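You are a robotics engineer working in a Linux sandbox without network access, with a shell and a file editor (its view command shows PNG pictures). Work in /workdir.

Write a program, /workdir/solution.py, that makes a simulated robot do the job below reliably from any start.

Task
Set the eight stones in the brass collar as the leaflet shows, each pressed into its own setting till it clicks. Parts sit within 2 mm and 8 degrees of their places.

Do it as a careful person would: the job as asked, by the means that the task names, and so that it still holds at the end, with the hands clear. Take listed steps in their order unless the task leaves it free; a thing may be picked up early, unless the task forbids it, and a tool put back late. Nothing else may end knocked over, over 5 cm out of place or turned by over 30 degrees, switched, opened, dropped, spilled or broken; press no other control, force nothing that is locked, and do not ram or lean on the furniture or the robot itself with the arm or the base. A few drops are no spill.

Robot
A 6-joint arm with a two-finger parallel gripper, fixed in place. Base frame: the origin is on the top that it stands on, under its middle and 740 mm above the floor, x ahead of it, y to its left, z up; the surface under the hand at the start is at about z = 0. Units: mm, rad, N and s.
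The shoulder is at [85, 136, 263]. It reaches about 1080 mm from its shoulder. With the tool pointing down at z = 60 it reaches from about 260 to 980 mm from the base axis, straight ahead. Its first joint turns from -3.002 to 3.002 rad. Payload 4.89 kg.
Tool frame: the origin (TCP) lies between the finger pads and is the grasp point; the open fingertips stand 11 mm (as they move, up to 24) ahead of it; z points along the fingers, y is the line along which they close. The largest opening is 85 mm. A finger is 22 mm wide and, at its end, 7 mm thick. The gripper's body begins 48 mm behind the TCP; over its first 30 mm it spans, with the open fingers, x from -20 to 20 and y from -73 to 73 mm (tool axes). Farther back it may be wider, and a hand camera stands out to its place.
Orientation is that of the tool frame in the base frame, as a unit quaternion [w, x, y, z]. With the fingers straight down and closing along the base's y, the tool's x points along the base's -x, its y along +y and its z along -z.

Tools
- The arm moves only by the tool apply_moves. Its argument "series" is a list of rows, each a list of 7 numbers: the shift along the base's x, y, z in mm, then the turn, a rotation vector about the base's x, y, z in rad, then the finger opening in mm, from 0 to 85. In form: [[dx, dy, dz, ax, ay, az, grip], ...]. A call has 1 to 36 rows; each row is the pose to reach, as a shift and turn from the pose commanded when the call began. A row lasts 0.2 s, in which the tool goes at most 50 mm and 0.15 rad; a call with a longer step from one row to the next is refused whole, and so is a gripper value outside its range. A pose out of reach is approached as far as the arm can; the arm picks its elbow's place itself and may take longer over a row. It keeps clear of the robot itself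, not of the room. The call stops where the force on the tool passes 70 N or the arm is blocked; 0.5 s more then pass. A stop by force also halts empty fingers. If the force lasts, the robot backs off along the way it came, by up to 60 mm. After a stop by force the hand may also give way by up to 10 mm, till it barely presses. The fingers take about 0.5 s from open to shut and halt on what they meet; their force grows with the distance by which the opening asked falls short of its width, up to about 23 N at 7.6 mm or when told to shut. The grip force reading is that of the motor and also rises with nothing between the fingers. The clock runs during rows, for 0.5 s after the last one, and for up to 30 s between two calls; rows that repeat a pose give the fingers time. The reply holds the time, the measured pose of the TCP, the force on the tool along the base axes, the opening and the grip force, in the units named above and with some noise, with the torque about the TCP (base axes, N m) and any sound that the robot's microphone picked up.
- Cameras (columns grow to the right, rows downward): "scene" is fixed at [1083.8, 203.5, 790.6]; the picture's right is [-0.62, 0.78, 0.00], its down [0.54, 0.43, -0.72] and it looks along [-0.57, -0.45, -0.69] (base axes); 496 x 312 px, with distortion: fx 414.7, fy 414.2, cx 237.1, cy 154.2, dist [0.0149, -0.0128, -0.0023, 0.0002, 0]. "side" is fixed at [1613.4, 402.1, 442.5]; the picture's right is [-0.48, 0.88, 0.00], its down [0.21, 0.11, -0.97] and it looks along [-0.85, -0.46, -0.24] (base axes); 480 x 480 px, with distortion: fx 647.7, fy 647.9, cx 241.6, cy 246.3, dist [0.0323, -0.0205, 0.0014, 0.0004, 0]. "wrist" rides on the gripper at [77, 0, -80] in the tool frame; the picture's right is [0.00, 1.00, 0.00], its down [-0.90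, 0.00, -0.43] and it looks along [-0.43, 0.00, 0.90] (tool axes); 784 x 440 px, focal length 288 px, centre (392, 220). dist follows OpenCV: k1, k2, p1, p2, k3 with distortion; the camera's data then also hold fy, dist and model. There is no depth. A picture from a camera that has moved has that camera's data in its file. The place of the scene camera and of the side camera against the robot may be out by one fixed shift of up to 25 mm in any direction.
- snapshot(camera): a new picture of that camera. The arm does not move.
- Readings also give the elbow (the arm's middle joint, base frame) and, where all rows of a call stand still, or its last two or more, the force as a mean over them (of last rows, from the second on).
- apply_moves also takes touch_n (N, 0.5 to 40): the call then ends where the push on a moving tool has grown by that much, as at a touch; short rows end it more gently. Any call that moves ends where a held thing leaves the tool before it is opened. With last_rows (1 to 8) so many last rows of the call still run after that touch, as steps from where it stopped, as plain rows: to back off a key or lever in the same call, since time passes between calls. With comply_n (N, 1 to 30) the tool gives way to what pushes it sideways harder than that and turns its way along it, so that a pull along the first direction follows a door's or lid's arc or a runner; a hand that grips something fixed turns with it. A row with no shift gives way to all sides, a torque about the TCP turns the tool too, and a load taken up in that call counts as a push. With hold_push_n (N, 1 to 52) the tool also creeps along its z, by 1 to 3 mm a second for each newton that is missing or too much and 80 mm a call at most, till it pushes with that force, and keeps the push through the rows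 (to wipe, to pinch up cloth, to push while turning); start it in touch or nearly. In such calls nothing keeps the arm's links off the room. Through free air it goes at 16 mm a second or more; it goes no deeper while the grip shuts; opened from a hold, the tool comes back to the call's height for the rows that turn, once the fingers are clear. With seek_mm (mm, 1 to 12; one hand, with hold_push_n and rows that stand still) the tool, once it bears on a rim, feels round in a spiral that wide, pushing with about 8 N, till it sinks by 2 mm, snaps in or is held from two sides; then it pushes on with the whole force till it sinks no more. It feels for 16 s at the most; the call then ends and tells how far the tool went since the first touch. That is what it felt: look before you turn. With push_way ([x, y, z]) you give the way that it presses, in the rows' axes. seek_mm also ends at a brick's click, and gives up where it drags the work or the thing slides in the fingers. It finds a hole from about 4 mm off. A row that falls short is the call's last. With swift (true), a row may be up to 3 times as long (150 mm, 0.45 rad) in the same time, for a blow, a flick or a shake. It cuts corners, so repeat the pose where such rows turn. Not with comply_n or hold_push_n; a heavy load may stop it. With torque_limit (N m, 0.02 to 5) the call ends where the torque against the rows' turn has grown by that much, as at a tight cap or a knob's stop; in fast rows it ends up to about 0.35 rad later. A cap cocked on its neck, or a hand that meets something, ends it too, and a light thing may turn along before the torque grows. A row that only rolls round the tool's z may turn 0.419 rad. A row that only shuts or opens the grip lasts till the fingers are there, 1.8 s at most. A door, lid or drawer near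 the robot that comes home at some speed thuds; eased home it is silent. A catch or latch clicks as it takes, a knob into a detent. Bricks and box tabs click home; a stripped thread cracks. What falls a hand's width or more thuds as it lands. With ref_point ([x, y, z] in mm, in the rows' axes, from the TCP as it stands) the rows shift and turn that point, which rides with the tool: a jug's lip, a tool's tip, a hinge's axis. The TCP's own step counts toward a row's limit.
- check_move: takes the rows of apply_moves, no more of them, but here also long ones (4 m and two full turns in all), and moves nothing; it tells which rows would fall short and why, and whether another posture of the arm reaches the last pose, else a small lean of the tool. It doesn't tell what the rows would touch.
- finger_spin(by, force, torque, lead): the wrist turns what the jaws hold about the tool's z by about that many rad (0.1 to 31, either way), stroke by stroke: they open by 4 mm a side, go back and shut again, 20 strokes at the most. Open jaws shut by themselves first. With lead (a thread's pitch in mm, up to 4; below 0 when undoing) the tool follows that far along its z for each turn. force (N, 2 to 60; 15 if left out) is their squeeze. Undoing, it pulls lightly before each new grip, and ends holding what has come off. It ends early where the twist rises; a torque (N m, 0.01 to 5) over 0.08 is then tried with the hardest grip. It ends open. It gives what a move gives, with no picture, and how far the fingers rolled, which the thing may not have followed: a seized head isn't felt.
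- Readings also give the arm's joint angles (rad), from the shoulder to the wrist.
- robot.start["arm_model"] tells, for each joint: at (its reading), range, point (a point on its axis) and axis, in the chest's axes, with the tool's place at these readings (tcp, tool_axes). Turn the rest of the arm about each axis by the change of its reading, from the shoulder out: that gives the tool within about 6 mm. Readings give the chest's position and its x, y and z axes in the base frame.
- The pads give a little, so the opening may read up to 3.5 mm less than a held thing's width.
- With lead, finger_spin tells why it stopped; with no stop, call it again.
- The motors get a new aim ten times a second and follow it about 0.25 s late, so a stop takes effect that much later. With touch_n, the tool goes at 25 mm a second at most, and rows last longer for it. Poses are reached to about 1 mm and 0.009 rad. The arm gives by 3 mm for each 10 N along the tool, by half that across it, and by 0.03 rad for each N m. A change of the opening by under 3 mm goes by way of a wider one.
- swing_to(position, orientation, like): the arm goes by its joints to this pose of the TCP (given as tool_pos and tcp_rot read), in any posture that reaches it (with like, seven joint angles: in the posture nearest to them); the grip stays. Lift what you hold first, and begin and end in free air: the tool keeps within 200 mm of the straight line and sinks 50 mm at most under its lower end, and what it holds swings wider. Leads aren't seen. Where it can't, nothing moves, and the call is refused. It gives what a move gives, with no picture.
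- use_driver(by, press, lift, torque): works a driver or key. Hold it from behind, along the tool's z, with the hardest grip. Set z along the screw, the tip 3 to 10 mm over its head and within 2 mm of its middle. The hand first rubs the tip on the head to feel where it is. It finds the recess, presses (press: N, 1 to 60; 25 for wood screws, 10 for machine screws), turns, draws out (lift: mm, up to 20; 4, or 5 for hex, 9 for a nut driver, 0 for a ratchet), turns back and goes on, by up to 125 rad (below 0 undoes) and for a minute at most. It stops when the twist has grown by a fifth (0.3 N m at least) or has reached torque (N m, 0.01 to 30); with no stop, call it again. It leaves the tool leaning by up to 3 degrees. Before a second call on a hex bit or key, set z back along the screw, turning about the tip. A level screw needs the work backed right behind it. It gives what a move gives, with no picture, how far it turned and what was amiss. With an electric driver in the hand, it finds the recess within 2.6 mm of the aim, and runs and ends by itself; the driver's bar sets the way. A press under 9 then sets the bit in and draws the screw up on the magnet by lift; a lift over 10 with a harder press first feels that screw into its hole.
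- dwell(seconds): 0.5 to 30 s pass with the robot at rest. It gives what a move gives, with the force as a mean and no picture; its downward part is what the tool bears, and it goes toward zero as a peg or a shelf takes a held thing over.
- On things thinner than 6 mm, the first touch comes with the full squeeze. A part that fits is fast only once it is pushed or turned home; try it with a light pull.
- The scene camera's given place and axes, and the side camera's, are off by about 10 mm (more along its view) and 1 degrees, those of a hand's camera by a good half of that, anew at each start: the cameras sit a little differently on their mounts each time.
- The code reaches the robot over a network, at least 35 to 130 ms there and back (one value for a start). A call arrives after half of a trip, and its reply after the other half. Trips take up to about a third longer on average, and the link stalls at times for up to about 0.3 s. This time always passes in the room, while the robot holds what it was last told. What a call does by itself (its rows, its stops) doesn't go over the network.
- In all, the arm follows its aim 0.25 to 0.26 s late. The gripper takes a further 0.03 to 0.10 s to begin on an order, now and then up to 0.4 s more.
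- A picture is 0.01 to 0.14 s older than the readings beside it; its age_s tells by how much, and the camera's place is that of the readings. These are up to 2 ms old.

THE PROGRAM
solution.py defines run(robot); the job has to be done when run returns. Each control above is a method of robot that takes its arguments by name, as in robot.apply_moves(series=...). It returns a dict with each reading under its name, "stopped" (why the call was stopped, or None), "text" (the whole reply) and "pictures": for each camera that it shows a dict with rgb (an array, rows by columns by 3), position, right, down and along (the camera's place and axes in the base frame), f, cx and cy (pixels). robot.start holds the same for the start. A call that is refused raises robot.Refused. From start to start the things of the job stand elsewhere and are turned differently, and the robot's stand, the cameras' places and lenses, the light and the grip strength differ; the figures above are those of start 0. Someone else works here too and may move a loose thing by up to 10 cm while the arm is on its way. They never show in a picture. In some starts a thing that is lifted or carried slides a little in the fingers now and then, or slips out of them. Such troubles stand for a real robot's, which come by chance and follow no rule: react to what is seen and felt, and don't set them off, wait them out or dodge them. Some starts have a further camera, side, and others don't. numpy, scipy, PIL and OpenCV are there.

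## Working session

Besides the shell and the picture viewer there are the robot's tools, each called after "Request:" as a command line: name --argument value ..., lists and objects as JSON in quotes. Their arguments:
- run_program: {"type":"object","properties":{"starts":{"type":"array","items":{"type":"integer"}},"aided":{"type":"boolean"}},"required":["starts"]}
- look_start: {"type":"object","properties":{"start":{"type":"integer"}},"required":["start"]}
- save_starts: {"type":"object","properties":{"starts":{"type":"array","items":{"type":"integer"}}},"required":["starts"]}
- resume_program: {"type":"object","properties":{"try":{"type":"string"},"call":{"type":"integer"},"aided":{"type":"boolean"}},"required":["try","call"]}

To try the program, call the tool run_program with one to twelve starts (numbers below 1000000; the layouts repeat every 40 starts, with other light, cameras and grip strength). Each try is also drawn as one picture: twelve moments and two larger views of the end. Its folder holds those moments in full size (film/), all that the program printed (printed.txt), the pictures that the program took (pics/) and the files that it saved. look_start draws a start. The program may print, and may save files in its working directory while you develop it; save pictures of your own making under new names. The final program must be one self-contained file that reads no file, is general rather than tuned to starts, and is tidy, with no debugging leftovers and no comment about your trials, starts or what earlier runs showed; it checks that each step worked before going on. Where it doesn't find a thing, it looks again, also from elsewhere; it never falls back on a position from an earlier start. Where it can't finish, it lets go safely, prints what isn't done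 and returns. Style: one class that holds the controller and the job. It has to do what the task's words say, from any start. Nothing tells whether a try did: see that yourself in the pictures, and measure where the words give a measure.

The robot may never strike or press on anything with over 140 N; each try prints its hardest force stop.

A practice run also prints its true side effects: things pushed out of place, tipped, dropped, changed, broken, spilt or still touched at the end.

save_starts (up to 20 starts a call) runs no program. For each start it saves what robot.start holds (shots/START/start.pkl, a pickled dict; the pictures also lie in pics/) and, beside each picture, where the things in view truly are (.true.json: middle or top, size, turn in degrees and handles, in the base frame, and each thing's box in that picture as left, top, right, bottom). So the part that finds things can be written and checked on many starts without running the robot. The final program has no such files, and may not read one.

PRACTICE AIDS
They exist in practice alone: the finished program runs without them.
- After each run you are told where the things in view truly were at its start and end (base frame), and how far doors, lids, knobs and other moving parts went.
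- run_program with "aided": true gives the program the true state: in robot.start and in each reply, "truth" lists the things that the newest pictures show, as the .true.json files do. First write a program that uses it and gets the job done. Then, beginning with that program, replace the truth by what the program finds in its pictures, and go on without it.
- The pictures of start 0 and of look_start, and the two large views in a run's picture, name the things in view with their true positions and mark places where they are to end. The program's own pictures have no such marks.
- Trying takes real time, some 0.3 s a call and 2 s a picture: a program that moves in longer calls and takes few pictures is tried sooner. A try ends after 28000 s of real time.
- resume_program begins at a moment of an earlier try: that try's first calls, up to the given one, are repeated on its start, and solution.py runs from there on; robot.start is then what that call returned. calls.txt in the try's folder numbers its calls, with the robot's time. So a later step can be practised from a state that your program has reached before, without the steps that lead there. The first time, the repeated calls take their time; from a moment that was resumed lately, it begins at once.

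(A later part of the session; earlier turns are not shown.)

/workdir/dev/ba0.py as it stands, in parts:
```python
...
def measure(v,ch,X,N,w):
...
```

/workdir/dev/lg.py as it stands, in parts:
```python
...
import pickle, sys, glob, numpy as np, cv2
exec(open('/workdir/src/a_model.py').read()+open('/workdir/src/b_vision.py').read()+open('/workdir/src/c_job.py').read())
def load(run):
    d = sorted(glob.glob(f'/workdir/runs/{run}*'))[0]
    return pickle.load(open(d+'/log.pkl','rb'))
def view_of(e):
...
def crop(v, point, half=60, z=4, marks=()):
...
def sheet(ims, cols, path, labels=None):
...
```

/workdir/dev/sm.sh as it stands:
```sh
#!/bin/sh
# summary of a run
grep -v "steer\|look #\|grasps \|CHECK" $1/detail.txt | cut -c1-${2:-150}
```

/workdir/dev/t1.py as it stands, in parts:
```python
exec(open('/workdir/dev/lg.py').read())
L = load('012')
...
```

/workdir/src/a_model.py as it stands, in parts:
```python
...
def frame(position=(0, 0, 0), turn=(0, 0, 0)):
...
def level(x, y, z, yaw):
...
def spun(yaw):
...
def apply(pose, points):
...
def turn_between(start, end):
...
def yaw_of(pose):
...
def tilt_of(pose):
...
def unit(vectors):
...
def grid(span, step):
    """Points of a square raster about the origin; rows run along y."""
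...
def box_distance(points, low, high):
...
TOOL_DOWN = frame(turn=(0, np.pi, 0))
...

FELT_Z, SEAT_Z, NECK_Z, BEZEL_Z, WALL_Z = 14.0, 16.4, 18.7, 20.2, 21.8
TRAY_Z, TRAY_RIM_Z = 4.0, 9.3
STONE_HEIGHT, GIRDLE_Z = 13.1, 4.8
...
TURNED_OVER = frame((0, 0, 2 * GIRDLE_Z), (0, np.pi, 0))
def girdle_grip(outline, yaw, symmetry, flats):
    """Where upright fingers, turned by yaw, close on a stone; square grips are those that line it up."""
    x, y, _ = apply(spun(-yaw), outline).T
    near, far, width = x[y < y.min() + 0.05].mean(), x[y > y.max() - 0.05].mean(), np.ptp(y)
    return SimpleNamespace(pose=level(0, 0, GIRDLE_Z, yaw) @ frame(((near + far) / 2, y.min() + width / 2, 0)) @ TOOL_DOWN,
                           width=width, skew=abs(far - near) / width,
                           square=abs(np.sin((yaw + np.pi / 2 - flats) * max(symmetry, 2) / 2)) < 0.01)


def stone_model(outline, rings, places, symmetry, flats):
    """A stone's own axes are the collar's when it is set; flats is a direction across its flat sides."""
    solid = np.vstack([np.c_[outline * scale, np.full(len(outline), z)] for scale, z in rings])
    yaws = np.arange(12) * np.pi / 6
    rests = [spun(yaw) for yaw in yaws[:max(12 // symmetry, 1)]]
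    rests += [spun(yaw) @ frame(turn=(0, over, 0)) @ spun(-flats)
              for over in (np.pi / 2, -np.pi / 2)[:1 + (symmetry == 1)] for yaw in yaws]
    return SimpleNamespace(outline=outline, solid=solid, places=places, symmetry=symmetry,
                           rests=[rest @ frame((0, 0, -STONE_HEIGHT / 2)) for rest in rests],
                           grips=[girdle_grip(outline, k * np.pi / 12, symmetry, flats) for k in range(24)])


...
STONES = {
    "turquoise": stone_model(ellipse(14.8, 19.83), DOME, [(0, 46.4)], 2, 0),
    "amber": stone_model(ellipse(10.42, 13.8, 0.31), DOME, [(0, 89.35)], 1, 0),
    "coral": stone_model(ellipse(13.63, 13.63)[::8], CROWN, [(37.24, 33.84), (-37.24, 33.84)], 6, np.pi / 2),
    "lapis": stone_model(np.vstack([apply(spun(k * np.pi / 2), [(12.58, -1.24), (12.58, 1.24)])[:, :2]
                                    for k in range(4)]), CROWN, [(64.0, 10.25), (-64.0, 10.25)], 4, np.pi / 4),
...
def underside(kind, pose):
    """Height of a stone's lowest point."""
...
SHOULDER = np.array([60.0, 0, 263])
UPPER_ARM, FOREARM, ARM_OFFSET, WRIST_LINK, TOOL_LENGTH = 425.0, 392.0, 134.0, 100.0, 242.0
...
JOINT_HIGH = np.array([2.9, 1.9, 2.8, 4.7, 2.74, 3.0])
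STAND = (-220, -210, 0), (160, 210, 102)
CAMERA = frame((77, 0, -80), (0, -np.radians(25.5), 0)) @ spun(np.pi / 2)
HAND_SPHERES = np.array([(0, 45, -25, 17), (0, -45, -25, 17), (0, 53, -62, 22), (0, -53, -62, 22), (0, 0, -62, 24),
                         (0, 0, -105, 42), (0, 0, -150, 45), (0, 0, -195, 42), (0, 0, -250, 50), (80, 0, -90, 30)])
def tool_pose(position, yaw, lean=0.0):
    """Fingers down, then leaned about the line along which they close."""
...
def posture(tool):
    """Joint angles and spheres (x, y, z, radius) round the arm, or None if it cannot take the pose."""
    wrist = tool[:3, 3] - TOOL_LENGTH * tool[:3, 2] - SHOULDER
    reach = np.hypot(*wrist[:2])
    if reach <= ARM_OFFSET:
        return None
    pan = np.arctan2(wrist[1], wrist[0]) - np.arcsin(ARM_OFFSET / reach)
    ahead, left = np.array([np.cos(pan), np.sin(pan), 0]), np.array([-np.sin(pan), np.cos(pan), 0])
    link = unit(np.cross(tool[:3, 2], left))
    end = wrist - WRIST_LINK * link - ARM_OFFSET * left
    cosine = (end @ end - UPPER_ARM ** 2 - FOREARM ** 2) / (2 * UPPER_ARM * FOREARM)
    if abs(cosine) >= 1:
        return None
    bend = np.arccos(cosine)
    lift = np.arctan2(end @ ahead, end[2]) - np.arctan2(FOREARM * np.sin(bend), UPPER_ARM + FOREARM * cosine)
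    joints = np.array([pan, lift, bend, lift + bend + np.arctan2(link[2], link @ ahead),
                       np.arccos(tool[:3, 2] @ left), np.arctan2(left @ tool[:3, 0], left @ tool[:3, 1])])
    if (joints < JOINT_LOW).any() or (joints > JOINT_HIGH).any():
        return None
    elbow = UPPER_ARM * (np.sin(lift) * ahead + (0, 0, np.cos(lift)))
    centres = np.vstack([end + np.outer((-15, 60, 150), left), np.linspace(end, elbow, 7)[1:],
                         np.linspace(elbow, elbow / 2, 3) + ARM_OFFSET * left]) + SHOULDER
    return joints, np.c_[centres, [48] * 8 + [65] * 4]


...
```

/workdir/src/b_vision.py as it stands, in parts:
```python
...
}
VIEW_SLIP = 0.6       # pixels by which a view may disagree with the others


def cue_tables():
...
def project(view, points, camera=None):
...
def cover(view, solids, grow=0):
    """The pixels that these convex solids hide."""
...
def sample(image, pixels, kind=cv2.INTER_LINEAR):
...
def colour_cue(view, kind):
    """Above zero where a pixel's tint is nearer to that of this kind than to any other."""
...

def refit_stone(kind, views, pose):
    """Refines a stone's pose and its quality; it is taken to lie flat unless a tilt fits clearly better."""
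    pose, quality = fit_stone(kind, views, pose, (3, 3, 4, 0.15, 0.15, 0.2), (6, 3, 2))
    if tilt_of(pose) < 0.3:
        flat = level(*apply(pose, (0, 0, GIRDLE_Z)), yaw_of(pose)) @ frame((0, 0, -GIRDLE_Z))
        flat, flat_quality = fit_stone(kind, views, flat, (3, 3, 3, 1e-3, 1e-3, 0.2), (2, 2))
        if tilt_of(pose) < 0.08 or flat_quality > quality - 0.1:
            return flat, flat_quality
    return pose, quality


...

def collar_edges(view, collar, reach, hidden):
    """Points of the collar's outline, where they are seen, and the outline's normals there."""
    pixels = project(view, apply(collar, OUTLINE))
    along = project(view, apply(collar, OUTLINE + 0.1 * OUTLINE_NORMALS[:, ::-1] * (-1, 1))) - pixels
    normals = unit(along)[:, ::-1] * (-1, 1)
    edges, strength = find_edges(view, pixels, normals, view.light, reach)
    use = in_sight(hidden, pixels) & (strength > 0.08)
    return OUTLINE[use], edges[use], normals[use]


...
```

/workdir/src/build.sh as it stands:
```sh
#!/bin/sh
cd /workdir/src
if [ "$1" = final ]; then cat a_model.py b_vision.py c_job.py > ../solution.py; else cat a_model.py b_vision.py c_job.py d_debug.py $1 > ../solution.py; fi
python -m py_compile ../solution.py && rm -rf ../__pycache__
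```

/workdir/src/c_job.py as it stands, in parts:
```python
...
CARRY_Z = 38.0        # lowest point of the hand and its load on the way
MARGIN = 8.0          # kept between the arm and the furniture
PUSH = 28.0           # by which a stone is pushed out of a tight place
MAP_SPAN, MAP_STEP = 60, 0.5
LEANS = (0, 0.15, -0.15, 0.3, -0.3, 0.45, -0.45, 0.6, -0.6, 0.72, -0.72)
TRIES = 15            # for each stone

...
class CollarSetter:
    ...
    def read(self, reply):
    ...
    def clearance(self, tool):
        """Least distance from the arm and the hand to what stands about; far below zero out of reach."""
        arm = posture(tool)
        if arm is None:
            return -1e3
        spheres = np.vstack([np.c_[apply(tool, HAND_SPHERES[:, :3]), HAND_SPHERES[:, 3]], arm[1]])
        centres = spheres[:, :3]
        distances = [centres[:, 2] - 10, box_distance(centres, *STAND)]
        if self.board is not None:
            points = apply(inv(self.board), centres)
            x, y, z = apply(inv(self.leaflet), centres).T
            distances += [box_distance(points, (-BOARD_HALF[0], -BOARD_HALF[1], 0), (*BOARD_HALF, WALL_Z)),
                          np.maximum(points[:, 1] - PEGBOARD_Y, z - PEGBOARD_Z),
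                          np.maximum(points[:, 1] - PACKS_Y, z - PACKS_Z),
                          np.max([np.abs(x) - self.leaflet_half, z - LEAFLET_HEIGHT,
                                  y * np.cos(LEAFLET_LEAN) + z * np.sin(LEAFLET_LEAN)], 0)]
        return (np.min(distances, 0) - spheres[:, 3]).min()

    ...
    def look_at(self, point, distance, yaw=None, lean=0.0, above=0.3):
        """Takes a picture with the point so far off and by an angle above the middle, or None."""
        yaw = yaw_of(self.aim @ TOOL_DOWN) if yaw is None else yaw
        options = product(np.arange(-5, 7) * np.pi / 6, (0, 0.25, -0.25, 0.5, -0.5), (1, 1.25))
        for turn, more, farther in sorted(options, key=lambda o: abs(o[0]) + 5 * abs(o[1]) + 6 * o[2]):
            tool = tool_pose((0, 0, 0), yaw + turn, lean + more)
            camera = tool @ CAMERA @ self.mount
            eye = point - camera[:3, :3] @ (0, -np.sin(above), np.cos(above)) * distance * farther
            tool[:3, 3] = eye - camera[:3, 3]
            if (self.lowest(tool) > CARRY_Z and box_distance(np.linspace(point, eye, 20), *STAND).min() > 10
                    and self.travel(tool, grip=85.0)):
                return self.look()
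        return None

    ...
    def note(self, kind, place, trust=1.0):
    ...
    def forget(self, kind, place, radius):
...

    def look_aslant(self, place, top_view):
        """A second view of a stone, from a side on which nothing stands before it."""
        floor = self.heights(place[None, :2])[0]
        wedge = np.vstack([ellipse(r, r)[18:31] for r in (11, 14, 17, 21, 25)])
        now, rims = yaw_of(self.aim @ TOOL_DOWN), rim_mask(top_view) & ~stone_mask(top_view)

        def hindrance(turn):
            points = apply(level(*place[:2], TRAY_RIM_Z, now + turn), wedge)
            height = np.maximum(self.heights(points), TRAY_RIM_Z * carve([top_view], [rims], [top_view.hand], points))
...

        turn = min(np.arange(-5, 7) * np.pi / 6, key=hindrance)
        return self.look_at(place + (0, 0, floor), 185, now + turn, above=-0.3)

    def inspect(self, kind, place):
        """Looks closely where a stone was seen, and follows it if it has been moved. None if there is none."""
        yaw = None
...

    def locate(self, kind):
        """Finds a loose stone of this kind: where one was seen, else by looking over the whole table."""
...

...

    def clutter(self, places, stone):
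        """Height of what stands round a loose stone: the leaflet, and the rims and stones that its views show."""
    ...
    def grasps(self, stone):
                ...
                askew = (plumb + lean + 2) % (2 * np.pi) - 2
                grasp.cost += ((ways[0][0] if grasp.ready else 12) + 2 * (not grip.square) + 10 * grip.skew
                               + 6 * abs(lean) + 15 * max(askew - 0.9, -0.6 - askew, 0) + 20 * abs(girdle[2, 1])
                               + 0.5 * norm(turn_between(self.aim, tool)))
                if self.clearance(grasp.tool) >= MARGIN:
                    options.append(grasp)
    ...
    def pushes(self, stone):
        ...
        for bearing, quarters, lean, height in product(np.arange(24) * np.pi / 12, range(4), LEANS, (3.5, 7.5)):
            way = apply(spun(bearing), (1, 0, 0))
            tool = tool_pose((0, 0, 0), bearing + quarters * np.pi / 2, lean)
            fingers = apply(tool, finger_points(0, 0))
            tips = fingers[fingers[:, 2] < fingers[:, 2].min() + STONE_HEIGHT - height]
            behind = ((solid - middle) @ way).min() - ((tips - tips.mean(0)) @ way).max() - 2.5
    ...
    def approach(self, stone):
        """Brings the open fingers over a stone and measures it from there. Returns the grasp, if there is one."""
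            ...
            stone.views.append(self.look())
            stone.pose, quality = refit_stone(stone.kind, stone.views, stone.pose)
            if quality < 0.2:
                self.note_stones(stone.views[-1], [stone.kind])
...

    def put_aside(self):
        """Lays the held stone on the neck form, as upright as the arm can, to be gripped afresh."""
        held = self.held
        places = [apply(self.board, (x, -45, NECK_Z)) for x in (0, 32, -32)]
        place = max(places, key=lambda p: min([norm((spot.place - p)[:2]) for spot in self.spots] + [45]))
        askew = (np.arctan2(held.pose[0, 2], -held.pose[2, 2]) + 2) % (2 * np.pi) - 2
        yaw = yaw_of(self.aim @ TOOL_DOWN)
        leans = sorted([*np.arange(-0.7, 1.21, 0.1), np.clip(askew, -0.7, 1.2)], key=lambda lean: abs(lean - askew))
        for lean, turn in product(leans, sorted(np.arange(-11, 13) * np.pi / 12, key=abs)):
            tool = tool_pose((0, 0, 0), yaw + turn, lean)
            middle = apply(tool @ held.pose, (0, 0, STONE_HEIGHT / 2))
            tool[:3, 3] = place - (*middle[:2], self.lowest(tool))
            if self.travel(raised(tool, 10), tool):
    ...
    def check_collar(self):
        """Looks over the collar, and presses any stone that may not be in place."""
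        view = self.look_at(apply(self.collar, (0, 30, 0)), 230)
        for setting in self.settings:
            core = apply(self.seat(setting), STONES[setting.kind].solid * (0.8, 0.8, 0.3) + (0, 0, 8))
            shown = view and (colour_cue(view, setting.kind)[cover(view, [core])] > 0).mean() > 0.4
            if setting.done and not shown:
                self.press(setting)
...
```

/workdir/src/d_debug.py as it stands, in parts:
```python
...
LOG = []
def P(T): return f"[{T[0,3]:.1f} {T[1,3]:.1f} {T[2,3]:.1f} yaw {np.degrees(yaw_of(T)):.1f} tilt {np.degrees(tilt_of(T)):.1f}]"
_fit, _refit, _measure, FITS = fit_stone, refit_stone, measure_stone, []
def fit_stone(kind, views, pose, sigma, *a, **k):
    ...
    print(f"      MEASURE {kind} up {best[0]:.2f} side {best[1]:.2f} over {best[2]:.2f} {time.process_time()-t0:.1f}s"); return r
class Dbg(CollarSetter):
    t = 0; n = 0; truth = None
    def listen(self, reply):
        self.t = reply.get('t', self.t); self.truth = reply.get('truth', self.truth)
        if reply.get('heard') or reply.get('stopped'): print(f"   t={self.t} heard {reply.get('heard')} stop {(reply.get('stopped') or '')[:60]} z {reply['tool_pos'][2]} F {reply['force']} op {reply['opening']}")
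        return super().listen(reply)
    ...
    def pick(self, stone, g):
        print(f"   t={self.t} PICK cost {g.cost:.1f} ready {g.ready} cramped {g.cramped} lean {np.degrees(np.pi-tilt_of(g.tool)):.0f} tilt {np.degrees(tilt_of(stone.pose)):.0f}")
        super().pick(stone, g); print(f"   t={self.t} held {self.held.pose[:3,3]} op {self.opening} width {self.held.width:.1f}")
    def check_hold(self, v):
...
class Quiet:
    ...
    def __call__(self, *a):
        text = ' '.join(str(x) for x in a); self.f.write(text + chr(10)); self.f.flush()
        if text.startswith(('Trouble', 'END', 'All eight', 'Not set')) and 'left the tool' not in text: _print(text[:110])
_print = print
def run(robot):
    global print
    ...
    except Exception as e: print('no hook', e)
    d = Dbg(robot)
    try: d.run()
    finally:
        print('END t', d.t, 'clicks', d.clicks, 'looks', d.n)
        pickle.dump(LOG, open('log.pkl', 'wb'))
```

```bash
cd /workdir && python - <<'EOF'
def sub(s, a, b):
    assert s.count(a) == 1, (s.count(a), a)
    return s.replace(a, b)
p='src/a_model.py'; s=open(p).read()
s=sub(s,"14.0, 16.4, 18.7, 20.2, 21.8","14.0, 16.4, 19.2, 20.2, 21.8")
s=sub(s,'''                           width=width, skew=''','''                           width=width, depth=np.ptp(x), skew=''')
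old=s[s.index("    yaws = np.arange(12) * np.pi / 6\n"):s.index("                           grips=[girdle_grip")]
s=sub(s,old,'''    yaws, middle = np.arange(12) * np.pi / 6, frame((0, 0, -STONE_HEIGHT / 2))
    rolls = np.arange(4 if symmetry == 1 else 2 if symmetry < 12 else 1) * np.pi / max(symmetry, 2)
    return SimpleNamespace(outline=outline, solid=solid, places=places, symmetry=symmetry,
                           upright=[spun(yaw) @ middle for yaw in yaws[:max(12 // symmetry, 1)]],
                           tumbled=[spun(yaw) @ frame(turn=(0, over * np.pi / 4, 0)) @ spun(roll - flats) @ middle
                                    for yaw, over, roll in product(yaws, (1, 2, 3), rolls)],
''')
s=sub(s,'''STAND = (-220, -210, 0), (160, 210, 102)
''','''STAND_PLATE, STAND_FOOT = ((-220, -210, 70), (160, 210, 102)), ((-220, -130, 0), (115, 130, 70))
''')
s=sub(s,'''    centres = np.vstack([end + np.outer((-15, 60, 150), left), np.linspace(end, elbow, 7)[1:],
                         np.linspace(elbow, elbow / 2, 3) + ARM_OFFSET * left]) + SHOULDER
    return joints, np.c_[centres, [48] * 8 + [65] * 4]''','''    centres = np.vstack([end + ARM_OFFSET * left - 55 * link, end + np.outer((-15, 60, 150), left),
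                         np.linspace(end, elbow, 7)[1:], np.linspace(elbow, elbow / 2, 3) + ARM_OFFSET * left])
    return joints, np.c_[centres + SHOULDER, [48] * 9 + [65] * 4]''')
open(p,'w').write(s)

p='src/b_vision.py'; s=open(p).read()
old=s[s.index("def refit_stone"):s.index("def collar_edges")]
s=sub(s,old,'''def refit_stone(kind, views, pose, floors):
    """Refines a stone's pose and its quality. Unless a tilt fits clearly better it lies flat, on a floor near by."""
    pose, quality = fit_stone(kind, views, pose, (3, 3, 4, 0.15, 0.15, 0.2), (6, 3, 2))
    if tilt_of(pose) < 0.3:
        x, y, z = apply(pose, (0, 0, GIRDLE_Z)) - (0, 0, GIRDLE_Z)
        floor = floors[np.abs(floors - z).argmin()]
        z, play = (floor, 0.02) if abs(floor - z) < 2.5 else (z, 3)
        flat, flat_quality = fit_stone(kind, views, level(x, y, z, yaw_of(pose)), (3, 3, play, 1e-3, 1e-3, 0.2), (3, 2))
        if tilt_of(pose) < 0.08 or flat_quality > quality - 0.12:
            return flat, max(flat_quality, quality)
    return pose, quality


def measure_stone(kind, views, place):
    """Pose and quality of a stone that the first of two views shows toward this place, however it lies."""
    eye = views[0].camera[:3, 3]
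    ray = eye + np.outer((np.arange(5, 45) - eye[2]) / (place[2] - eye[2]), place - eye)
    blob = cv2.GaussianBlur((colour_cue(views[1], kind) > 0).astype(np.float32), (0, 0), 10)
    middle = frame(ray[sample(blob, project(views[1], ray)[None]).argmax()])
    best = None, -1
    for rests, doubt in ((STONES[kind].upright, 0), (STONES[kind].tumbled, 0.1)):
        fits = [fit_stone(kind, views, middle @ rest, FREE_STONE, (7, 4, 2)) for rest in rests]
        pose, quality = max(fits, key=lambda fit: fit[1])
        if quality - doubt > best[1]:
            best = pose, quality
        if quality > 0.75:
            break
    return best


def which_way_up(kind, views, pose, floors):
    """From above, a stone has the same outlines face down as face up; its height and a low view tell them apart."""
    def likelihood(guess):
        guess, _ = fit_stone(kind, views, guess, FREE_STONE, (4, 3, 2))
        quality = np.mean([fit_stone(kind, [view], guess, [0.02] * 6, (2,))[1] for view in (*views, views[-1])])
        bottom = underside(kind, guess) - 0.7
        afloat = abs(bottom - np.clip(bottom, floors.min(), floors.max()))
        return quality - 0.03 * tilt_of(guess) / np.pi - np.clip(0.1 * (afloat - 1), 0, 0.25), guess

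    return max(likelihood(pose), likelihood(pose @ TURNED_OVER), key=lambda fit: fit[0])[1]


''')
s=sub(s,'''VIEW_SLIP = 0.6       # pixels by which a view may disagree with the others
''','''VIEW_SLIP = 0.6                         # pixels by which a view may disagree with the others
FREE_STONE = (4, 4, 4, 0.2, 0.2, 0.5)   # shifts and turns by which a guess at a stone's pose may be out
''')
open(p,'w').write(s)

p='src/c_job.py'; s=open(p).read()
s=sub(s,"LEANS = (0, 0.15, -0.15, 0.3, -0.3, 0.45, -0.45, 0.6, -0.6, 0.72, -0.72)\n","LEANS = (0, 0.15, -0.15, 0.3, -0.3, 0.45, -0.45, 0.6, -0.6, 0.72, -0.72, 0.84, 0.95)\n")
s=sub(s,"MARGIN = 8.0  ","ARM_Z = 45.0          # lowest point of the arm behind the hand\nMARGIN = 8.0  ")
s=sub(s,"        distances = [centres[:, 2] - 10, box_distance(centres, *STAND)]\n",
"""        distances = [centres[:, 2] - np.r_[[10] * len(HAND_SPHERES), [ARM_Z] * len(arm[1])],
                     box_distance(centres, *STAND_PLATE), box_distance(centres, *STAND_FOOT)]
""")
s=sub(s,"np.linspace(point, eye, 20), *STAND)","np.linspace(point, eye, 20), *STAND_PLATE)")
s=sub(s,'''    def look_aslant(self, place, top_view):
        """A second view of a stone, from a side on which nothing stands before it."""''','''    def look_aslant(self, place, top_view, lean=0.0):
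        """A further view of a stone, from a side on which nothing stands before it."""''')
s=sub(s,"185, now + turn, above=-0.3)","185, now + turn, lean, -0.3)")
old=s[s.index("    def inspect(self"):s.index("    def locate(self")]
s=sub(s,old,'''    def measure(self, kind, place, top_view):
        """Measures a stone that a view from above shows at this place. None if it cannot be seen from the side."""
        views = [top_view, self.look_aslant(place, top_view)]
        if views[1] is None:
            return None
        pose, _ = measure_stone(kind, views, place)
        place = apply(pose, (0, 0, STONE_HEIGHT / 2))
        floors = self.floors(place)
        if tilt_of(pose) > 0.2 or underside(kind, pose) > 1.8:
            low = self.look_aslant(place * (1, 1, 0) + (0, 0, STONE_HEIGHT / 2), top_view, -0.35)
            pose = which_way_up(kind, views + [low] * bool(low), pose, floors)
        pose, quality = refit_stone(kind, views, pose, floors)
        return SimpleNamespace(kind=kind, pose=pose, quality=quality, views=views, floors=floors)

    def inspect(self, kind, place):
        """Looks closely where a stone was seen, and follows it if it has been moved. None if there is none."""
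        yaw = None
        for _ in range(4):
            view = self.look_at(place, 165, yaw)
            self.forget(kind, place, 30)
            patches = [patch for patch in self.patches(view, kind) if norm(patch.place - place) < 170] if view else []
            if not patches:
                break
            patch = max(patches, key=lambda patch: min(patch.trust, 0.4) - 1e-3 * norm(patch.place - place))
            centred, place = norm(patch.place - place) < 25, patch.place
            if centred and (stone := self.measure(kind, place, view)):
                if stone.quality > (0.4 if patch.trust > 0.55 else 0.55) - 0.15 * (yaw is not None):
                    self.note(kind, place)
                    return stone
                if patch.trust < 0.4:
                    break
                yaw = yaw_of(self.aim @ TOOL_DOWN) + 1
        return None

''')
s=sub(s,'''    def clutter(self, places, stone):''','''    def floors(self, place):
        """The heights on which a stone at this place could lie."""
        heights = np.unique(self.heights(grid(6, 2) + place[:2]))
        return np.r_[heights, [TRAY_Z] * (0 in heights), [SEAT_Z] * np.isclose(heights, BEZEL_Z).any().item()]

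    def clutter(self, places, stone):''')
s=sub(s,"refit_stone(stone.kind, stone.views, stone.pose)\n","refit_stone(stone.kind, stone.views, stone.pose, stone.floors)\n")
s=sub(s,'''                grasp.cost += ((ways[0][0] if grasp.ready else 12) + 2 * (not grip.square) + 10 * grip.skew
                               + 6 * abs(lean) + 15 * max(askew - 0.9, -0.6 - askew, 0) + 20 * abs(girdle[2, 1])
                               + 0.5 * norm(turn_between(self.aim, tool)))
''','''                grasp.cost += ((ways[0][0] if grasp.ready else 12) + 2 * (not grip.square) + 10 * grip.skew
                               + 6 * abs(lean) + 15 * max(askew - 0.85, -0.6 - askew, 0) + 20 * abs(girdle[2, 1])
                               + 0.8 * grip.depth * (abs(plumb) > 2.5) + 0.5 * norm(turn_between(self.aim, tool)))
''')
old=s[s.index("    def put_aside(self"):s.index("            tool = tool_pose((0, 0, 0), yaw + turn, lean)\n            middle = apply(tool @ held.pose")]
s=sub(s,old,'''    def put_aside(self):
        """Lays the held stone on the neck form to be gripped afresh: upright if the arm can, else on its side."""
        held = self.held
        places = [apply(self.board, (x, -45, NECK_Z)) for x in (0, 32, -32)]
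        place = max(places, key=lambda p: min([norm((spot.place - p)[:2]) for spot in self.spots] + [45]))
        askew = (np.arctan2(held.pose[0, 2], -held.pose[2, 2]) + 2) % (2 * np.pi) - 2
        rests = askew - np.array([0, 1, -1, 2]) * np.pi / 2
        leans = sorted([*LEANS, *rests.clip(min(LEANS), max(LEANS))],
                       key=lambda lean: (np.abs(lean - rests) + (0, 0.3, 0.3, 0.5)).min())
        yaw = yaw_of(self.aim @ TOOL_DOWN)
        for lean, turn in product(leans, sorted(np.arange(-11, 13) * np.pi / 12, key=abs)):
''')
s=sub(s,'''            way = apply(spun(bearing), (1, 0, 0))
''','''            way = apply(spun(bearing), (1, 0, 0))
            if norm(middle) < 380 and way @ unit(middle) < 0:
                continue
''')
s=sub(s,'''            shown = view and (colour_cue(view, setting.kind)[cover(view, [core])] > 0).mean() > 0.4
''','''            shown = view and (sample(colour_cue(view, setting.kind), project(view, core)[None]) > 0).mean() > 0.4
''')
s=sub(s,"view = self.look_at(apply(self.collar, (0, 30, 0)), 230)","view = self.look_at(apply(self.collar, (0, 30, 0)), 260, above=0.2)")
open(p,'w').write(s)

p='src/d_debug.py'; s=open(p).read()
old=s[s.index("_fit, _refit"):s.index("class Dbg")]
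s=sub(s,old,'''_fit, _refit, _measure, _way, FITS, TRUTH = fit_stone, refit_stone, measure_stone, which_way_up, [], [None]
def true_of(kind, pose):
    c = apply(pose, (0, 0, 6.5)); ts = [t for t in TRUTH[0] or [] if kind in t['name']]
    if not ts: return ''
    t = min(ts, key=lambda t: norm(np.array(t['centre']) - c))
    return f"| err {(c - t['centre']).round(1)} tilt {t['tilt']}" + (' WRONG' if abs(t['tilt'] - np.degrees(tilt_of(pose))) > 25 else '')
def fit_stone(kind, views, pose, sigma, *a, **k):
    r = _fit(kind, views, pose, sigma, *a, **k); FITS.append(r); return r
def refit_stone(kind, views, pose, floors):
    n = len(FITS); r = _refit(kind, views, pose, floors); LOG[-1]['fit'] = (kind, r[0])
    print(f"      refit {kind} n={len(views)} {P(r[0])} q {FITS[-1][1]:.2f} (free z {underside(kind, FITS[n][0]):.1f} tilt {np.degrees(tilt_of(FITS[n][0])):.0f} q {FITS[n][1]:.2f}) {true_of(kind, r[0])}"); return r
def measure_stone(kind, views, place):
    FITS.clear(); t0 = time.process_time(); r = _measure(kind, views, place)
    print(f"      MEASURE {kind} tilt {np.degrees(tilt_of(r[0])):.0f} q {r[1]:.2f} {time.process_time()-t0:.1f}s"); return r
def which_way_up(kind, views, pose, floors):
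    FITS.clear(); r = _way(kind, views, pose, floors); k = len(FITS) // 2; LOG[-1]['way'] = (kind, pose, floors)
    print("      WAY", floors, *[f"[tilt {np.degrees(tilt_of(f[0][0])):.0f} z {underside(kind, f[0][0]):.1f} q {np.array([q for _, q in f[1:-1]])}]" for f in (FITS[:k], FITS[k:])]); return r
''')
s=sub(s,"self.truth = reply.get('truth', self.truth)\n","self.truth = TRUTH[0] = reply.get('truth', self.truth)\n")
s=sub(s,'''        super().pick(stone, g); print(''','''        try: super().pick(stone, g)
        except RuntimeError: print(f"      pick failed: op {self.opening} width {g.grip.width:.1f} off {(self.tool-g.tool)[:3,3]}"); raise
        print(''')
s=sub(s,'''        pickle.dump(LOG, open('log.pkl', 'wb'))''','''        for k in range(0, len(LOG), 60): pickle.dump(LOG[k:k+60], open(f'log{k//60:02}.pkl', 'wb'))''')
s=sub(s,"    d = Dbg(robot)\n","    d = CLASS[0](robot)\n")
s=sub(s,"_print = print\n","_print, CLASS = print, [Dbg]\n")
s=sub(s,"if text.startswith(('Trouble', 'END', 'All eight', 'Not set')) and 'left the tool' not in text: _print(text[:110])","if text.startswith(('END', 'All eight', 'Not set')): _print(text[:110])")
open(p,'w').write(s)
p='dev/lg.py'; s=open(p).read()
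s=sub(s,"    return pickle.load(open(d+'/log.pkl','rb'))","    return sum((pickle.load(open(f,'rb')) for f in sorted(glob.glob(d+'/log*.pkl'))), [])")
open(p,'w').write(s)
EOF
cat > dev/x_flip.py <<'EOF'

class Flip(Dbg):
    """turns one stone of each kind face down on the neck form before the job goes on"""
    invert = False; seen = ()
    def twin(self, s): return SimpleNamespace(**{**vars(s), 'pose': s.pose @ TURNED_OVER}) if self.invert else s
    def grasps(self, s): return super().grasps(self.twin(s))
    def pick(self, s, g): return super().pick(self.twin(s), g)
    def set_stone(self, kind):
        if kind not in self.seen:
            self.seen += (kind,)
            for k in range(4):
                print('== FLIP', kind, k)
                s = self.locate(kind)
                if tilt_of(s.pose) > 2.8: break
                self.invert = k > 0
                try: self.pick(s, self.approach(s))
                finally: self.invert = False
                self.put_aside()
                self.spots = [p for p in self.spots if p.kind != kind or p is self.spots[-1]]
        super().set_stone(kind)
    def missing(self):
        return [k for k in STONES if not any(s.done for s in self.settings if s.kind == k)]
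CLASS[0] = Flip
EOF
sh src/build.sh ../dev/x_flip.py
```

```text
(no output)
```

Request:
run_program --starts '[2,7]' --aided true

```text
start 2: the program ran to its end; ended at 770 s after 827 calls; force stops 0; side effects: none; picture: runs/017_start2/film.png
truly, at the start (base frame, mm): oval turquoise stone middle [806.0, 448.0, 7.0], turned 19.0 degrees; teardrop amber stone middle [479.0, -22.0, 7.0], turned 70.0 degrees; six-sided coral stone middle [384.0, -53.0, 11.0], turned -68.0 degrees; six-sided coral stone middle [674.0, 218.0, 11.0], turned -161.0 degrees; square lapis stone middle [766.0, 154.0, 7.0], turned -49.0 degrees; square lapis stone middle [529.0, -79.0, 7.0], turned 111.0 degrees; round jade stone middle [881.0, 259.0, 7.0], turned 121.0 degrees; round jade stone middle [281.0, 121.0, 7.0], turned -65.0 degrees
truly, at the end (base frame, mm): oval turquoise stone middle [499.0, 138.0, 23.0], turned 45.0 degrees; teardrop amber stone middle [468.0, 168.0, 23.0], turned -135.0 degrees; six-sided coral stone middle [384.0, -53.0, 11.0], turned -68.0 degrees; six-sided coral stone middle [534.0, 155.0, 23.0], turned 165.0 degrees; square lapis stone middle [766.0, 154.0, 7.0], turned -49.0 degrees; square lapis stone middle [569.0, 158.0, 23.0], turned -135.0 degrees; round jade stone middle [881.0, 259.0, 7.0], turned 121.0 degrees; round jade stone middle [492.0, 38.0, 23.0], turned -160.0 degrees; brass collar middle [532.0, 105.0, 17.0], turned -135.0 degrees; stone tray middle [727.0, 256.0, 5.0], turned -125.0 degrees; stone tray middle [341.0, -90.0, 5.0], turned -131.0 degrees; leaflet middle [804.0, -19.0, 133.0], turned -138.0 degrees
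All eight stones are set.
END t 769.9 clicks 5 looks 113

start 7: the program ran to its end; ended at 689 s after 769 calls; force stops 1, the hardest at 70 N; side effects: none; picture: runs/017_start7/film.png
truly, at the start (base frame, mm): oval turquoise stone middle [571.0, -316.0, 7.0], turned -45.0 degrees; teardrop amber stone middle [248.0, -232.0, 7.0], turned -128.0 degrees; six-sided coral stone middle [467.0, -126.0, 7.0], turned 82.0 degrees; six-sided coral stone middle [625.0, -524.0, 11.0], turned 105.0 degrees; square lapis stone middle [566.0, -691.0, 7.0], turned 138.0 degrees; square lapis stone middle [334.0, -170.0, 7.0], turned -88.0 degrees; round jade stone middle [493.0, -415.0, 7.0], turned -111.0 degrees; round jade stone middle [271.0, -162.0, 11.0], turned 171.0 degrees; stone tray middle [263.0, -73.0, 5.0], turned 137.0 degrees; brass collar middle [387.0, -320.0, 17.0], turned 135.0 degrees
truly, at the end (base frame, mm): oval turquoise stone middle [420.0, -286.0, 23.0], turned -44.0 degrees; teardrop amber stone middle [451.0, -256.0, 23.0], turned 135.0 degrees; six-sided coral stone middle [438.0, -321.0, 23.0], turned -165.0 degrees; six-sided coral stone middle [625.0, -524.0, 11.0], turned 105.0 degrees; square lapis stone middle [349.0, -267.0, 23.0], turned -45.0 degrees; square lapis stone middle [334.0, -170.0, 7.0], turned -88.0 degrees; round jade stone middle [493.0, -415.0, 7.0], turned -111.0 degrees; round jade stone middle [428.0, -386.0, 23.0], turned -67.0 degrees; brass collar middle [388.0, -319.0, 17.0], turned 135.0 degrees; leaflet middle [237.0, -512.0, 133.0], turned 140.0 degrees; stone tray middle [580.0, -499.0, 5.0], turned 133.0 degrees; stone tray middle [263.0, -66.0, 5.0], turned 136.0 degrees
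All eight stones are set.
END t 688.8 clicks 5 looks 104
```

```bash
cd /workdir; sh dev/sm.sh runs/017_start7 175 | grep -v "MEASURE\|collar \|n=3\|n=4\|held \|ASIDE\|changed by as" | cut -c1-175 | head -125
```

```text
leaflet [298.6 -442.6 0.1 yaw -40.6 tilt 0.0] 215.0 [24.0 -150.0 0.0 yaw 4.5 tilt 0.0] [('lapis', [566.0, -692.0], 0.68), ('turquoise', [571.0, -317.0], 0.73), ('amber', [250.
== FLIP turquoise 0
      refit turquoise n=2 [571.4 -315.7 0.0 yaw 135.3 tilt 0.0] q 0.92 (free z 0.9 tilt 0 q 0.97) | err [ 0.4  0.3 -0.5] tilt 0
   t=44.4 PICK cost 3.5 ready True cramped False lean 0 tilt 0
      aside lean 0
== FLIP turquoise 1
      WAY [19.2] [tilt 1 z 20.1 q [1.   1.   0.92]] [tilt 179 z 16.6 q [1.   1.   0.91]]
      refit turquoise n=2 [356.7 -351.1 19.2 yaw 135.0 tilt 0.0] q 1.00 (free z 20.2 tilt 1 q 1.00) | err [ 0.7 -0.1 -0.3] tilt 0
   t=73.0 PICK cost 72.1 ready False cramped False lean 0 tilt 180
      aside lean 0
== FLIP turquoise 2
      WAY [19.2] [tilt 1 z 19.6 q [1.   0.98 0.97]] [tilt 178 z 16.1 q [1.   0.99 0.81]]
      refit turquoise n=2 [356.2 -351.7 19.2 yaw 134.3 tilt 0.0] q 0.99 (free z 19.4 tilt 1 q 0.98) | err [ 0.2  0.3 -0.3] tilt 0
   t=97.7 PICK cost 72.1 ready False cramped False lean 0 tilt 180
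      aside lean 0
== FLIP turquoise 3
      WAY [19.2] [tilt 1 z 19.6 q [0.97 0.97 0.96]] [tilt 177 z 16.1 q [0.98 0.97 0.79]]
      refit turquoise n=2 [356.4 -352.2 19.2 yaw 134.3 tilt 0.0] q 0.96 (free z 19.4 tilt 1 q 0.97) | err [ 0.4 -0.2 -0.3] tilt 0
   t=122.2 PICK cost 72.1 ready False cramped False lean 0 tilt 180
      aside lean 0
== t=138.1 turquoise clicks 0
      WAY [19.2] [tilt 2 z 19.4 q [0.99 0.98 0.93]] [tilt 177 z 16.0 q [0.99 0.97 0.93]]
      refit turquoise n=2 [357.3 -351.7 19.2 yaw 134.2 tilt 0.0] q 0.96 (free z 19.3 tilt 2 q 0.99) | err [ 0.3  0.3 -0.3] tilt 0
   t=149.9 PICK cost 0.0 ready True cramped False lean 0 tilt 0
      HOLD turquoise True moved [-0.14  0.03 -0.  ] turn -0.9 q 0.60
   t=170.1 heard snap stop  z 44.2 F [-0.5, 1.9, 1.8] op 29.9
== FLIP amber 0
      refit amber n=2 [248.8 -231.7 0.0 yaw 51.9 tilt 0.0] q 0.96 (free z 1.0 tilt 1 q 0.97) | err [ 0.8  0.3 -0.5] tilt 0
   t=187.1 PICK cost 0.0 ready True cramped False lean 0 tilt 0
      aside lean 0
== FLIP amber 1
      WAY [19.2] [tilt 2 z 19.2 q [1.   0.94 0.78]] [tilt 176 z 15.9 q [1.   0.96 0.72]]
      refit amber n=2 [356.2 -351.5 19.2 yaw 51.4 tilt 0.0] q 0.98 (free z 19.0 tilt 3 q 0.93) | err [ 0.2 -0.5 -0.3] tilt 0
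   t=213.4 PICK cost 65.8 ready False cramped False lean 0 tilt 180
      aside lean 0
== FLIP amber 2
      WAY [19.2] [tilt 5 z 19.0 q [0.99 0.94 0.82]] [tilt 175 z 16.2 q [1.   0.92 0.7 ]]
      refit amber n=2 [356.1 -351.1 19.2 yaw 52.3 tilt 0.0] q 0.74 (free z 19.6 tilt 4 q 0.92) | err [ 1.1 -0.1 -0.3] tilt 0
   t=239.1 PICK cost 67.5 ready False cramped False lean 1 tilt 175
      aside lean 5
== FLIP amber 3
      WAY [19.2] [tilt 5 z 18.9 q [1.   0.83 0.76]] [tilt 174 z 16.1 q [0.98 0.93 0.8 ]]
      refit amber n=2 [356.3 -351.1 19.2 yaw 52.2 tilt 0.0] q 0.73 (free z 20.1 tilt 0 q 0.92) | err [ 0.3 -0.1 -0.3] tilt 0
   t=264.2 PICK cost 67.3 ready False cramped False lean 1 tilt 175
      aside lean 4
== t=279.9 amber clicks 1
      WAY [19.2] [tilt 5 z 19.0 q [1.   0.91 0.82]] [tilt 173 z 15.9 q [0.99 0.9  0.8 ]]
      refit amber n=2 [356.5 -351.0 19.2 yaw 53.2 tilt 0.0] q 0.71 (free z 19.7 tilt 4 q 0.81) | err [ 0.5  0.  -0.3] tilt 0
   t=291.9 PICK cost 0.0 ready True cramped False lean 0 tilt 0
      HOLD amber True moved [-0.21 -0.08 -0.  ] turn 0.2 q 0.86
   t=313.6 heard snap stop  z 45.7 F [-0.9, 0.0, 0.9] op 21.6
== FLIP coral 0
      refit coral n=2 [467.4 -125.4 0.0 yaw 22.5 tilt 0.0] q 0.93 (free z 0.8 tilt 0 q 0.93) | err [ 0.4  0.6 -0.5] tilt 0
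   t=323.9 PICK cost 0.1 ready True cramped False lean 0 tilt 0
      aside lean 0
== FLIP coral 1
      WAY [19.2] [tilt 2 z 19.7 q [0.96 0.92 0.82]] [tilt 177 z 16.0 q [0.99 0.97 0.78]]
      refit coral n=2 [357.3 -351.5 19.2 yaw 22.0 tilt 0.0] q 0.97 (free z 19.9 tilt 2 q 0.94) | err [ 0.3  0.5 -0.3] tilt 0
   t=358.9 PICK cost 67.3 ready False cramped False lean 0 tilt 180
      aside lean 0
== FLIP coral 2
      WAY [19.2] [tilt 3 z 19.1 q [0.94 0.83 0.91]] [tilt 178 z 15.3 q [0.96 0.83 0.68]]
      refit coral n=2 [356.6 -351.0 19.2 yaw 22.7 tilt 0.0] q 0.82 (free z 19.3 tilt 3 q 0.83) | err [ 0.6 -0.  -0.3] tilt 0
   t=384.1 PICK cost 67.3 ready False cramped False lean 0 tilt 180
      aside lean 0
== FLIP coral 3
      WAY [19.2] [tilt 12 z 16.4 q [0.94 0.66 0.52]] [tilt 167 z 13.4 q [0.94 0.66 0.54]]
      refit coral n=2 [356.5 -351.2 19.2 yaw -97.4 tilt 0.0] q 0.87 (free z 19.0 tilt 3 q 0.84) | err [ 0.5 -0.2 -0.3] tilt 0
   t=411.1 PICK cost 67.3 ready False cramped False lean 0 tilt 180
      aside lean 0
== t=425.5 coral clicks 2
      WAY [19.2] [tilt 2 z 19.1 q [0.92 0.81 0.92]] [tilt 161 z 12.3 q [0.8  0.56 0.57]]
      refit coral n=2 [356.4 -351.2 19.2 yaw 22.3 tilt 0.0] q 0.84 (free z 19.2 tilt 3 q 0.80) | err [ 0.4 -0.2 -0.3] tilt 0
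   t=437.6 PICK cost 0.1 ready True cramped False lean 0 tilt 0
      HOLD coral True moved [ 0.33 -0.3  -0.  ] turn -0.0 q 0.71
   t=456.6 heard snap stop  z 45.5 F [-0.1, 0.9, -1.5] op 23.9
== FLIP lapis 0
      refit lapis n=2 [567.1 -691.2 0.0 yaw 48.0 tilt 0.0] q 0.93 (free z 0.7 tilt 1 q 0.93) | err [ 1.1 -0.2 -0.5] tilt 0
   t=470.9 PICK cost 13.8 ready False cramped False lean 17 tilt 0
      aside lean 17
== FLIP lapis 1
      WAY [19.2] [tilt 2 z 20.6 q [0.72 0.99 0.97]] [tilt 178 z 17.6 q [0.89 0.88 0.58]]
      refit lapis n=2 [355.7 -352.0 19.2 yaw 47.8 tilt 0.0] q 0.97 (free z 21.0 tilt 1 q 0.92) | err [ 0.8 -0.  -0.3] tilt 0
   t=499.0 PICK cost 62.0 ready False cramped False lean 0 tilt 180
      aside lean 0
== FLIP lapis 2
      WAY [19.2] [tilt 3 z 20.1 q [0.98 0.97 0.92]] [tilt 176 z 16.9 q [0.98 0.9  0.71]]
      refit lapis n=2 [357.0 -351.3 19.2 yaw 48.5 tilt 0.0] q 0.97 (free z 20.5 tilt 3 q 0.98) | err [ 1.  -0.3 -0.3] tilt 0
   t=524.0 PICK cost 62.0 ready False cramped False lean 0 tilt 180
      aside lean 0
== FLIP lapis 3
      WAY [19.2] [tilt 4 z 19.7 q [0.99 1.   0.91]] [tilt 175 z 16.4 q [0.99 0.93 0.62]]
      refit lapis n=2 [356.8 -351.5 19.2 yaw 49.3 tilt 0.0] q 0.98 (free z 20.1 tilt 4 q 0.99) | err [ 0.8  0.5 -0.3] tilt 0
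   t=552.1 PICK cost 62.0 ready False cramped False lean 0 tilt 180
      aside lean 0
== t=564.8 lapis clicks 3
      WAY [19.2] [tilt 4 z 19.8 q [0.98 0.99 0.98]] [tilt 176 z 16.6 q [0.98 0.92 0.66]]
      refit lapis n=2 [356.4 -350.8 19.2 yaw 49.2 tilt 0.0] q 0.94 (free z 20.2 tilt 3 q 0.97) | err [ 1.4  0.2 -0.3] tilt 0
   t=574.2 PICK cost 0.2 ready True cramped False lean 0 tilt 0
      HOLD lapis True moved [ 0.28 -0.1  -0.  ] turn 0.5 q 0.84
   t=594.5 heard snap stop  z 44.8 F [0.0, 0.1, -1.2] op 20.0
== FLIP jade 0
      WAY [0. 4.] [tilt 2 z 4.0 q [0.84 0.77 0.91]] [tilt 179 z 1.7 q [0.86 0.87 0.86]]
      refit jade n=2 [271.4 -162.4 4.0 yaw -11.4 tilt 0.0] q 0.74 (free z 4.4 tilt 1 q 0.80) | err [ 0.4 -0.4 -0.5] tilt 0
   t=611.5 PICK cost 26.1 ready False cramped False lean 9 tilt 0
   t=618.1 heard None stop stopped in row 3: the force on the tool passed its limit at  z 40.9 F [-0.4, 0.1, 5.4] op 0.0
      pick failed: op 0.0 width 17.6 off [ 1.28 -2.44  4.94]
Trouble: stopped in row 3: the force on the tool passed its limit at 70 N (the readings are from after the stop)
== t=619.2 jade clicks 4
      WAY [0. 4.] [tilt 1 z 4.4 q [0.91 0.71 0.89]] [tilt 180 z 1.9 q [0.87 0.83 0.87]]
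      refit jade n=2 [268.8 -157.4 4.0 yaw -8.5 tilt 0.0] q 0.72 (free z 5.0 tilt 1 q 0.79) | err [ 0.8  0.6 -0.5] tilt 0
   t=633.4 PICK cost 17.0 ready False cramped False lean 26 tilt 0
      aside lean 26
== t=651.6 jade clicks 4
      WAY [19.2] [tilt 0 z 19.4 q [0.94 0.98 0.76]] [tilt 179 z 16.4 q [0.96 0.91 0.84]]
      refit jade n=2 [356.5 -349.6 19.2 yaw 14.7 tilt 0.0] q 0.91 (free z 20.0 tilt 0 q 0.97) | err [ 0.5  0.4 -0.3] tilt 0
   t=662.0 PICK cost 0.0 ready True cramped False lean 0 tilt 0
      HOLD jade True moved [-0.16 -0.01  0.  ] turn -0.1 q 0.70
   t=682.3 heard snap stop  z 45.1 F [-0.8, -0.7, 0.0] op 17.9
All eight stones are set.
END t 688.8 clicks 5 looks 104
```

```bash
cd /workdir && awk '/== FLIP jade 0/{f=1} f' runs/017_start7/detail.txt | head -16 | cut -c1-160; grep " 61[1-9]\.[0-9] s" runs/017_start7/calls.txt | tr '\n' ';'; cat > dev/u8.py <<'EOF'
exec(open('/workdir/dev/lg.py').read())
L=load('017_start7')
ims=[];lab=[]
for i,e in enumerate(L):
    if 595<e['t']<635:
        v=view_of(e); ims.append(crop(v,(271,-162,10),55,3)); lab.append(f"{i} {e['t']}")
        if 'ground' in e:
            c,m,k,p=e['ground']; g=cv2.applyColorMap((m.astype(float)*12).clip(0,255).astype(np.uint8),cv2.COLORMAP_VIRIDIS)[::-1,:,::-1].copy()
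            for q in apply(p,STONES[k].outline): cv2.circle(g,(int((q[0]-c[0])*2+120),int(120-(q[1]-c[1])*2)),0,(255,0,0),-1)
            ims.append(cv2.resize(g,(330,330),interpolation=cv2.INTER_NEAREST)); lab.append('ground')
ims=ims[:8];lab=lab[:8]
n=0
for i,e in enumerate(L):
    if 'way' in e and i in (i0:=[j for j,x in enumerate(L) if 'way' in x])[:16:4]:
        v=view_of(e); k,p,f=e['way']; ims.append(crop(v,apply(p,(0,0,6.5)),33,5)); lab.append(f"low {np.degrees(np.arccos(-unit(apply(p,(0,0,6.5))-v.camera[:3,3])[2])):.0f}")
sheet(ims,4,'dev/o.png',lab)
EOF
python dev/u8.py
```

```text
== FLIP jade 0
    look #90 t=600.9 look_at/inspect tool [ 248.08 -215.14   94.43]
    look #91 t=603.4 look_at/look_aslant tool [ 314.65 -143.41   66.32]
      MEASURE jade tilt 1 q 0.81 0.0s
    look #92 t=606.4 look_at/look_aslant tool [328.04 -74.24  66.96]
      WAY [0. 4.] [tilt 2 z 4.0 q [0.84 0.77 0.91]] [tilt 179 z 1.7 q [0.86 0.87 0.86]]
      refit jade n=2 [271.4 -162.4 4.0 yaw -11.4 tilt 0.0] q 0.74 (free z 4.4 tilt 1 q 0.80) | err [ 0.4 -0.4 -0.5] tilt 0
      grasps 134 best cost 26.4 ready False open 8.0 lean 9 1.5s
        CHECK would fall short: row 3, 4, 5, 6 (row 3: the arm would meet the robot's body; short by 16.0 mm and 0.07 rad; no clear posture reaches the last pos
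        CHECK would fall short: row 4, 5, 6, 7, 8 (row 4: the arm would meet the robot's body; short by 11.0 mm and 0.052 rad; no clear posture reaches the last
        CHECK would fall short: row 10 (row 10: the arm would meet the robot's body; short by 16.0 mm and 0.0 rad; no clear posture reaches the last pose from h
        CHECK would fall short: row 7 (row 7: the arm would meet the robot's body; short by 17.0 mm and 0.0 rad; no clear posture reaches the last pose from her
        CHECK would fall short: row 7 (row 7: the arm would meet the robot's body; short by 17.0 mm and 0.0 rad; no clear posture reaches the last pose from her
        CHECK would fall short: row 9 (row 9: the arm would meet the robot's body; short by 11.0 mm and 0.0 rad; no clear posture reaches the last pose from her
        CHECK would fall short: row 4, 5, 6, 7, 8 (row 4: the arm would meet the robot's body; short by 11.0 mm and 0.07 rad; another posture of the arm reaches
    look #93 t=611.5 approach/set_stone tool [ 272.68 -162.71   61.11]
685 611.5 s apply_moves;686 611.5 s snapshot;687 614.4 s apply_moves;688 615.2 s apply_moves;689 616.6 s apply_moves;690 618.1 s apply_moves;691 619.2 s apply_moves;692 619.3 s check_move;
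```

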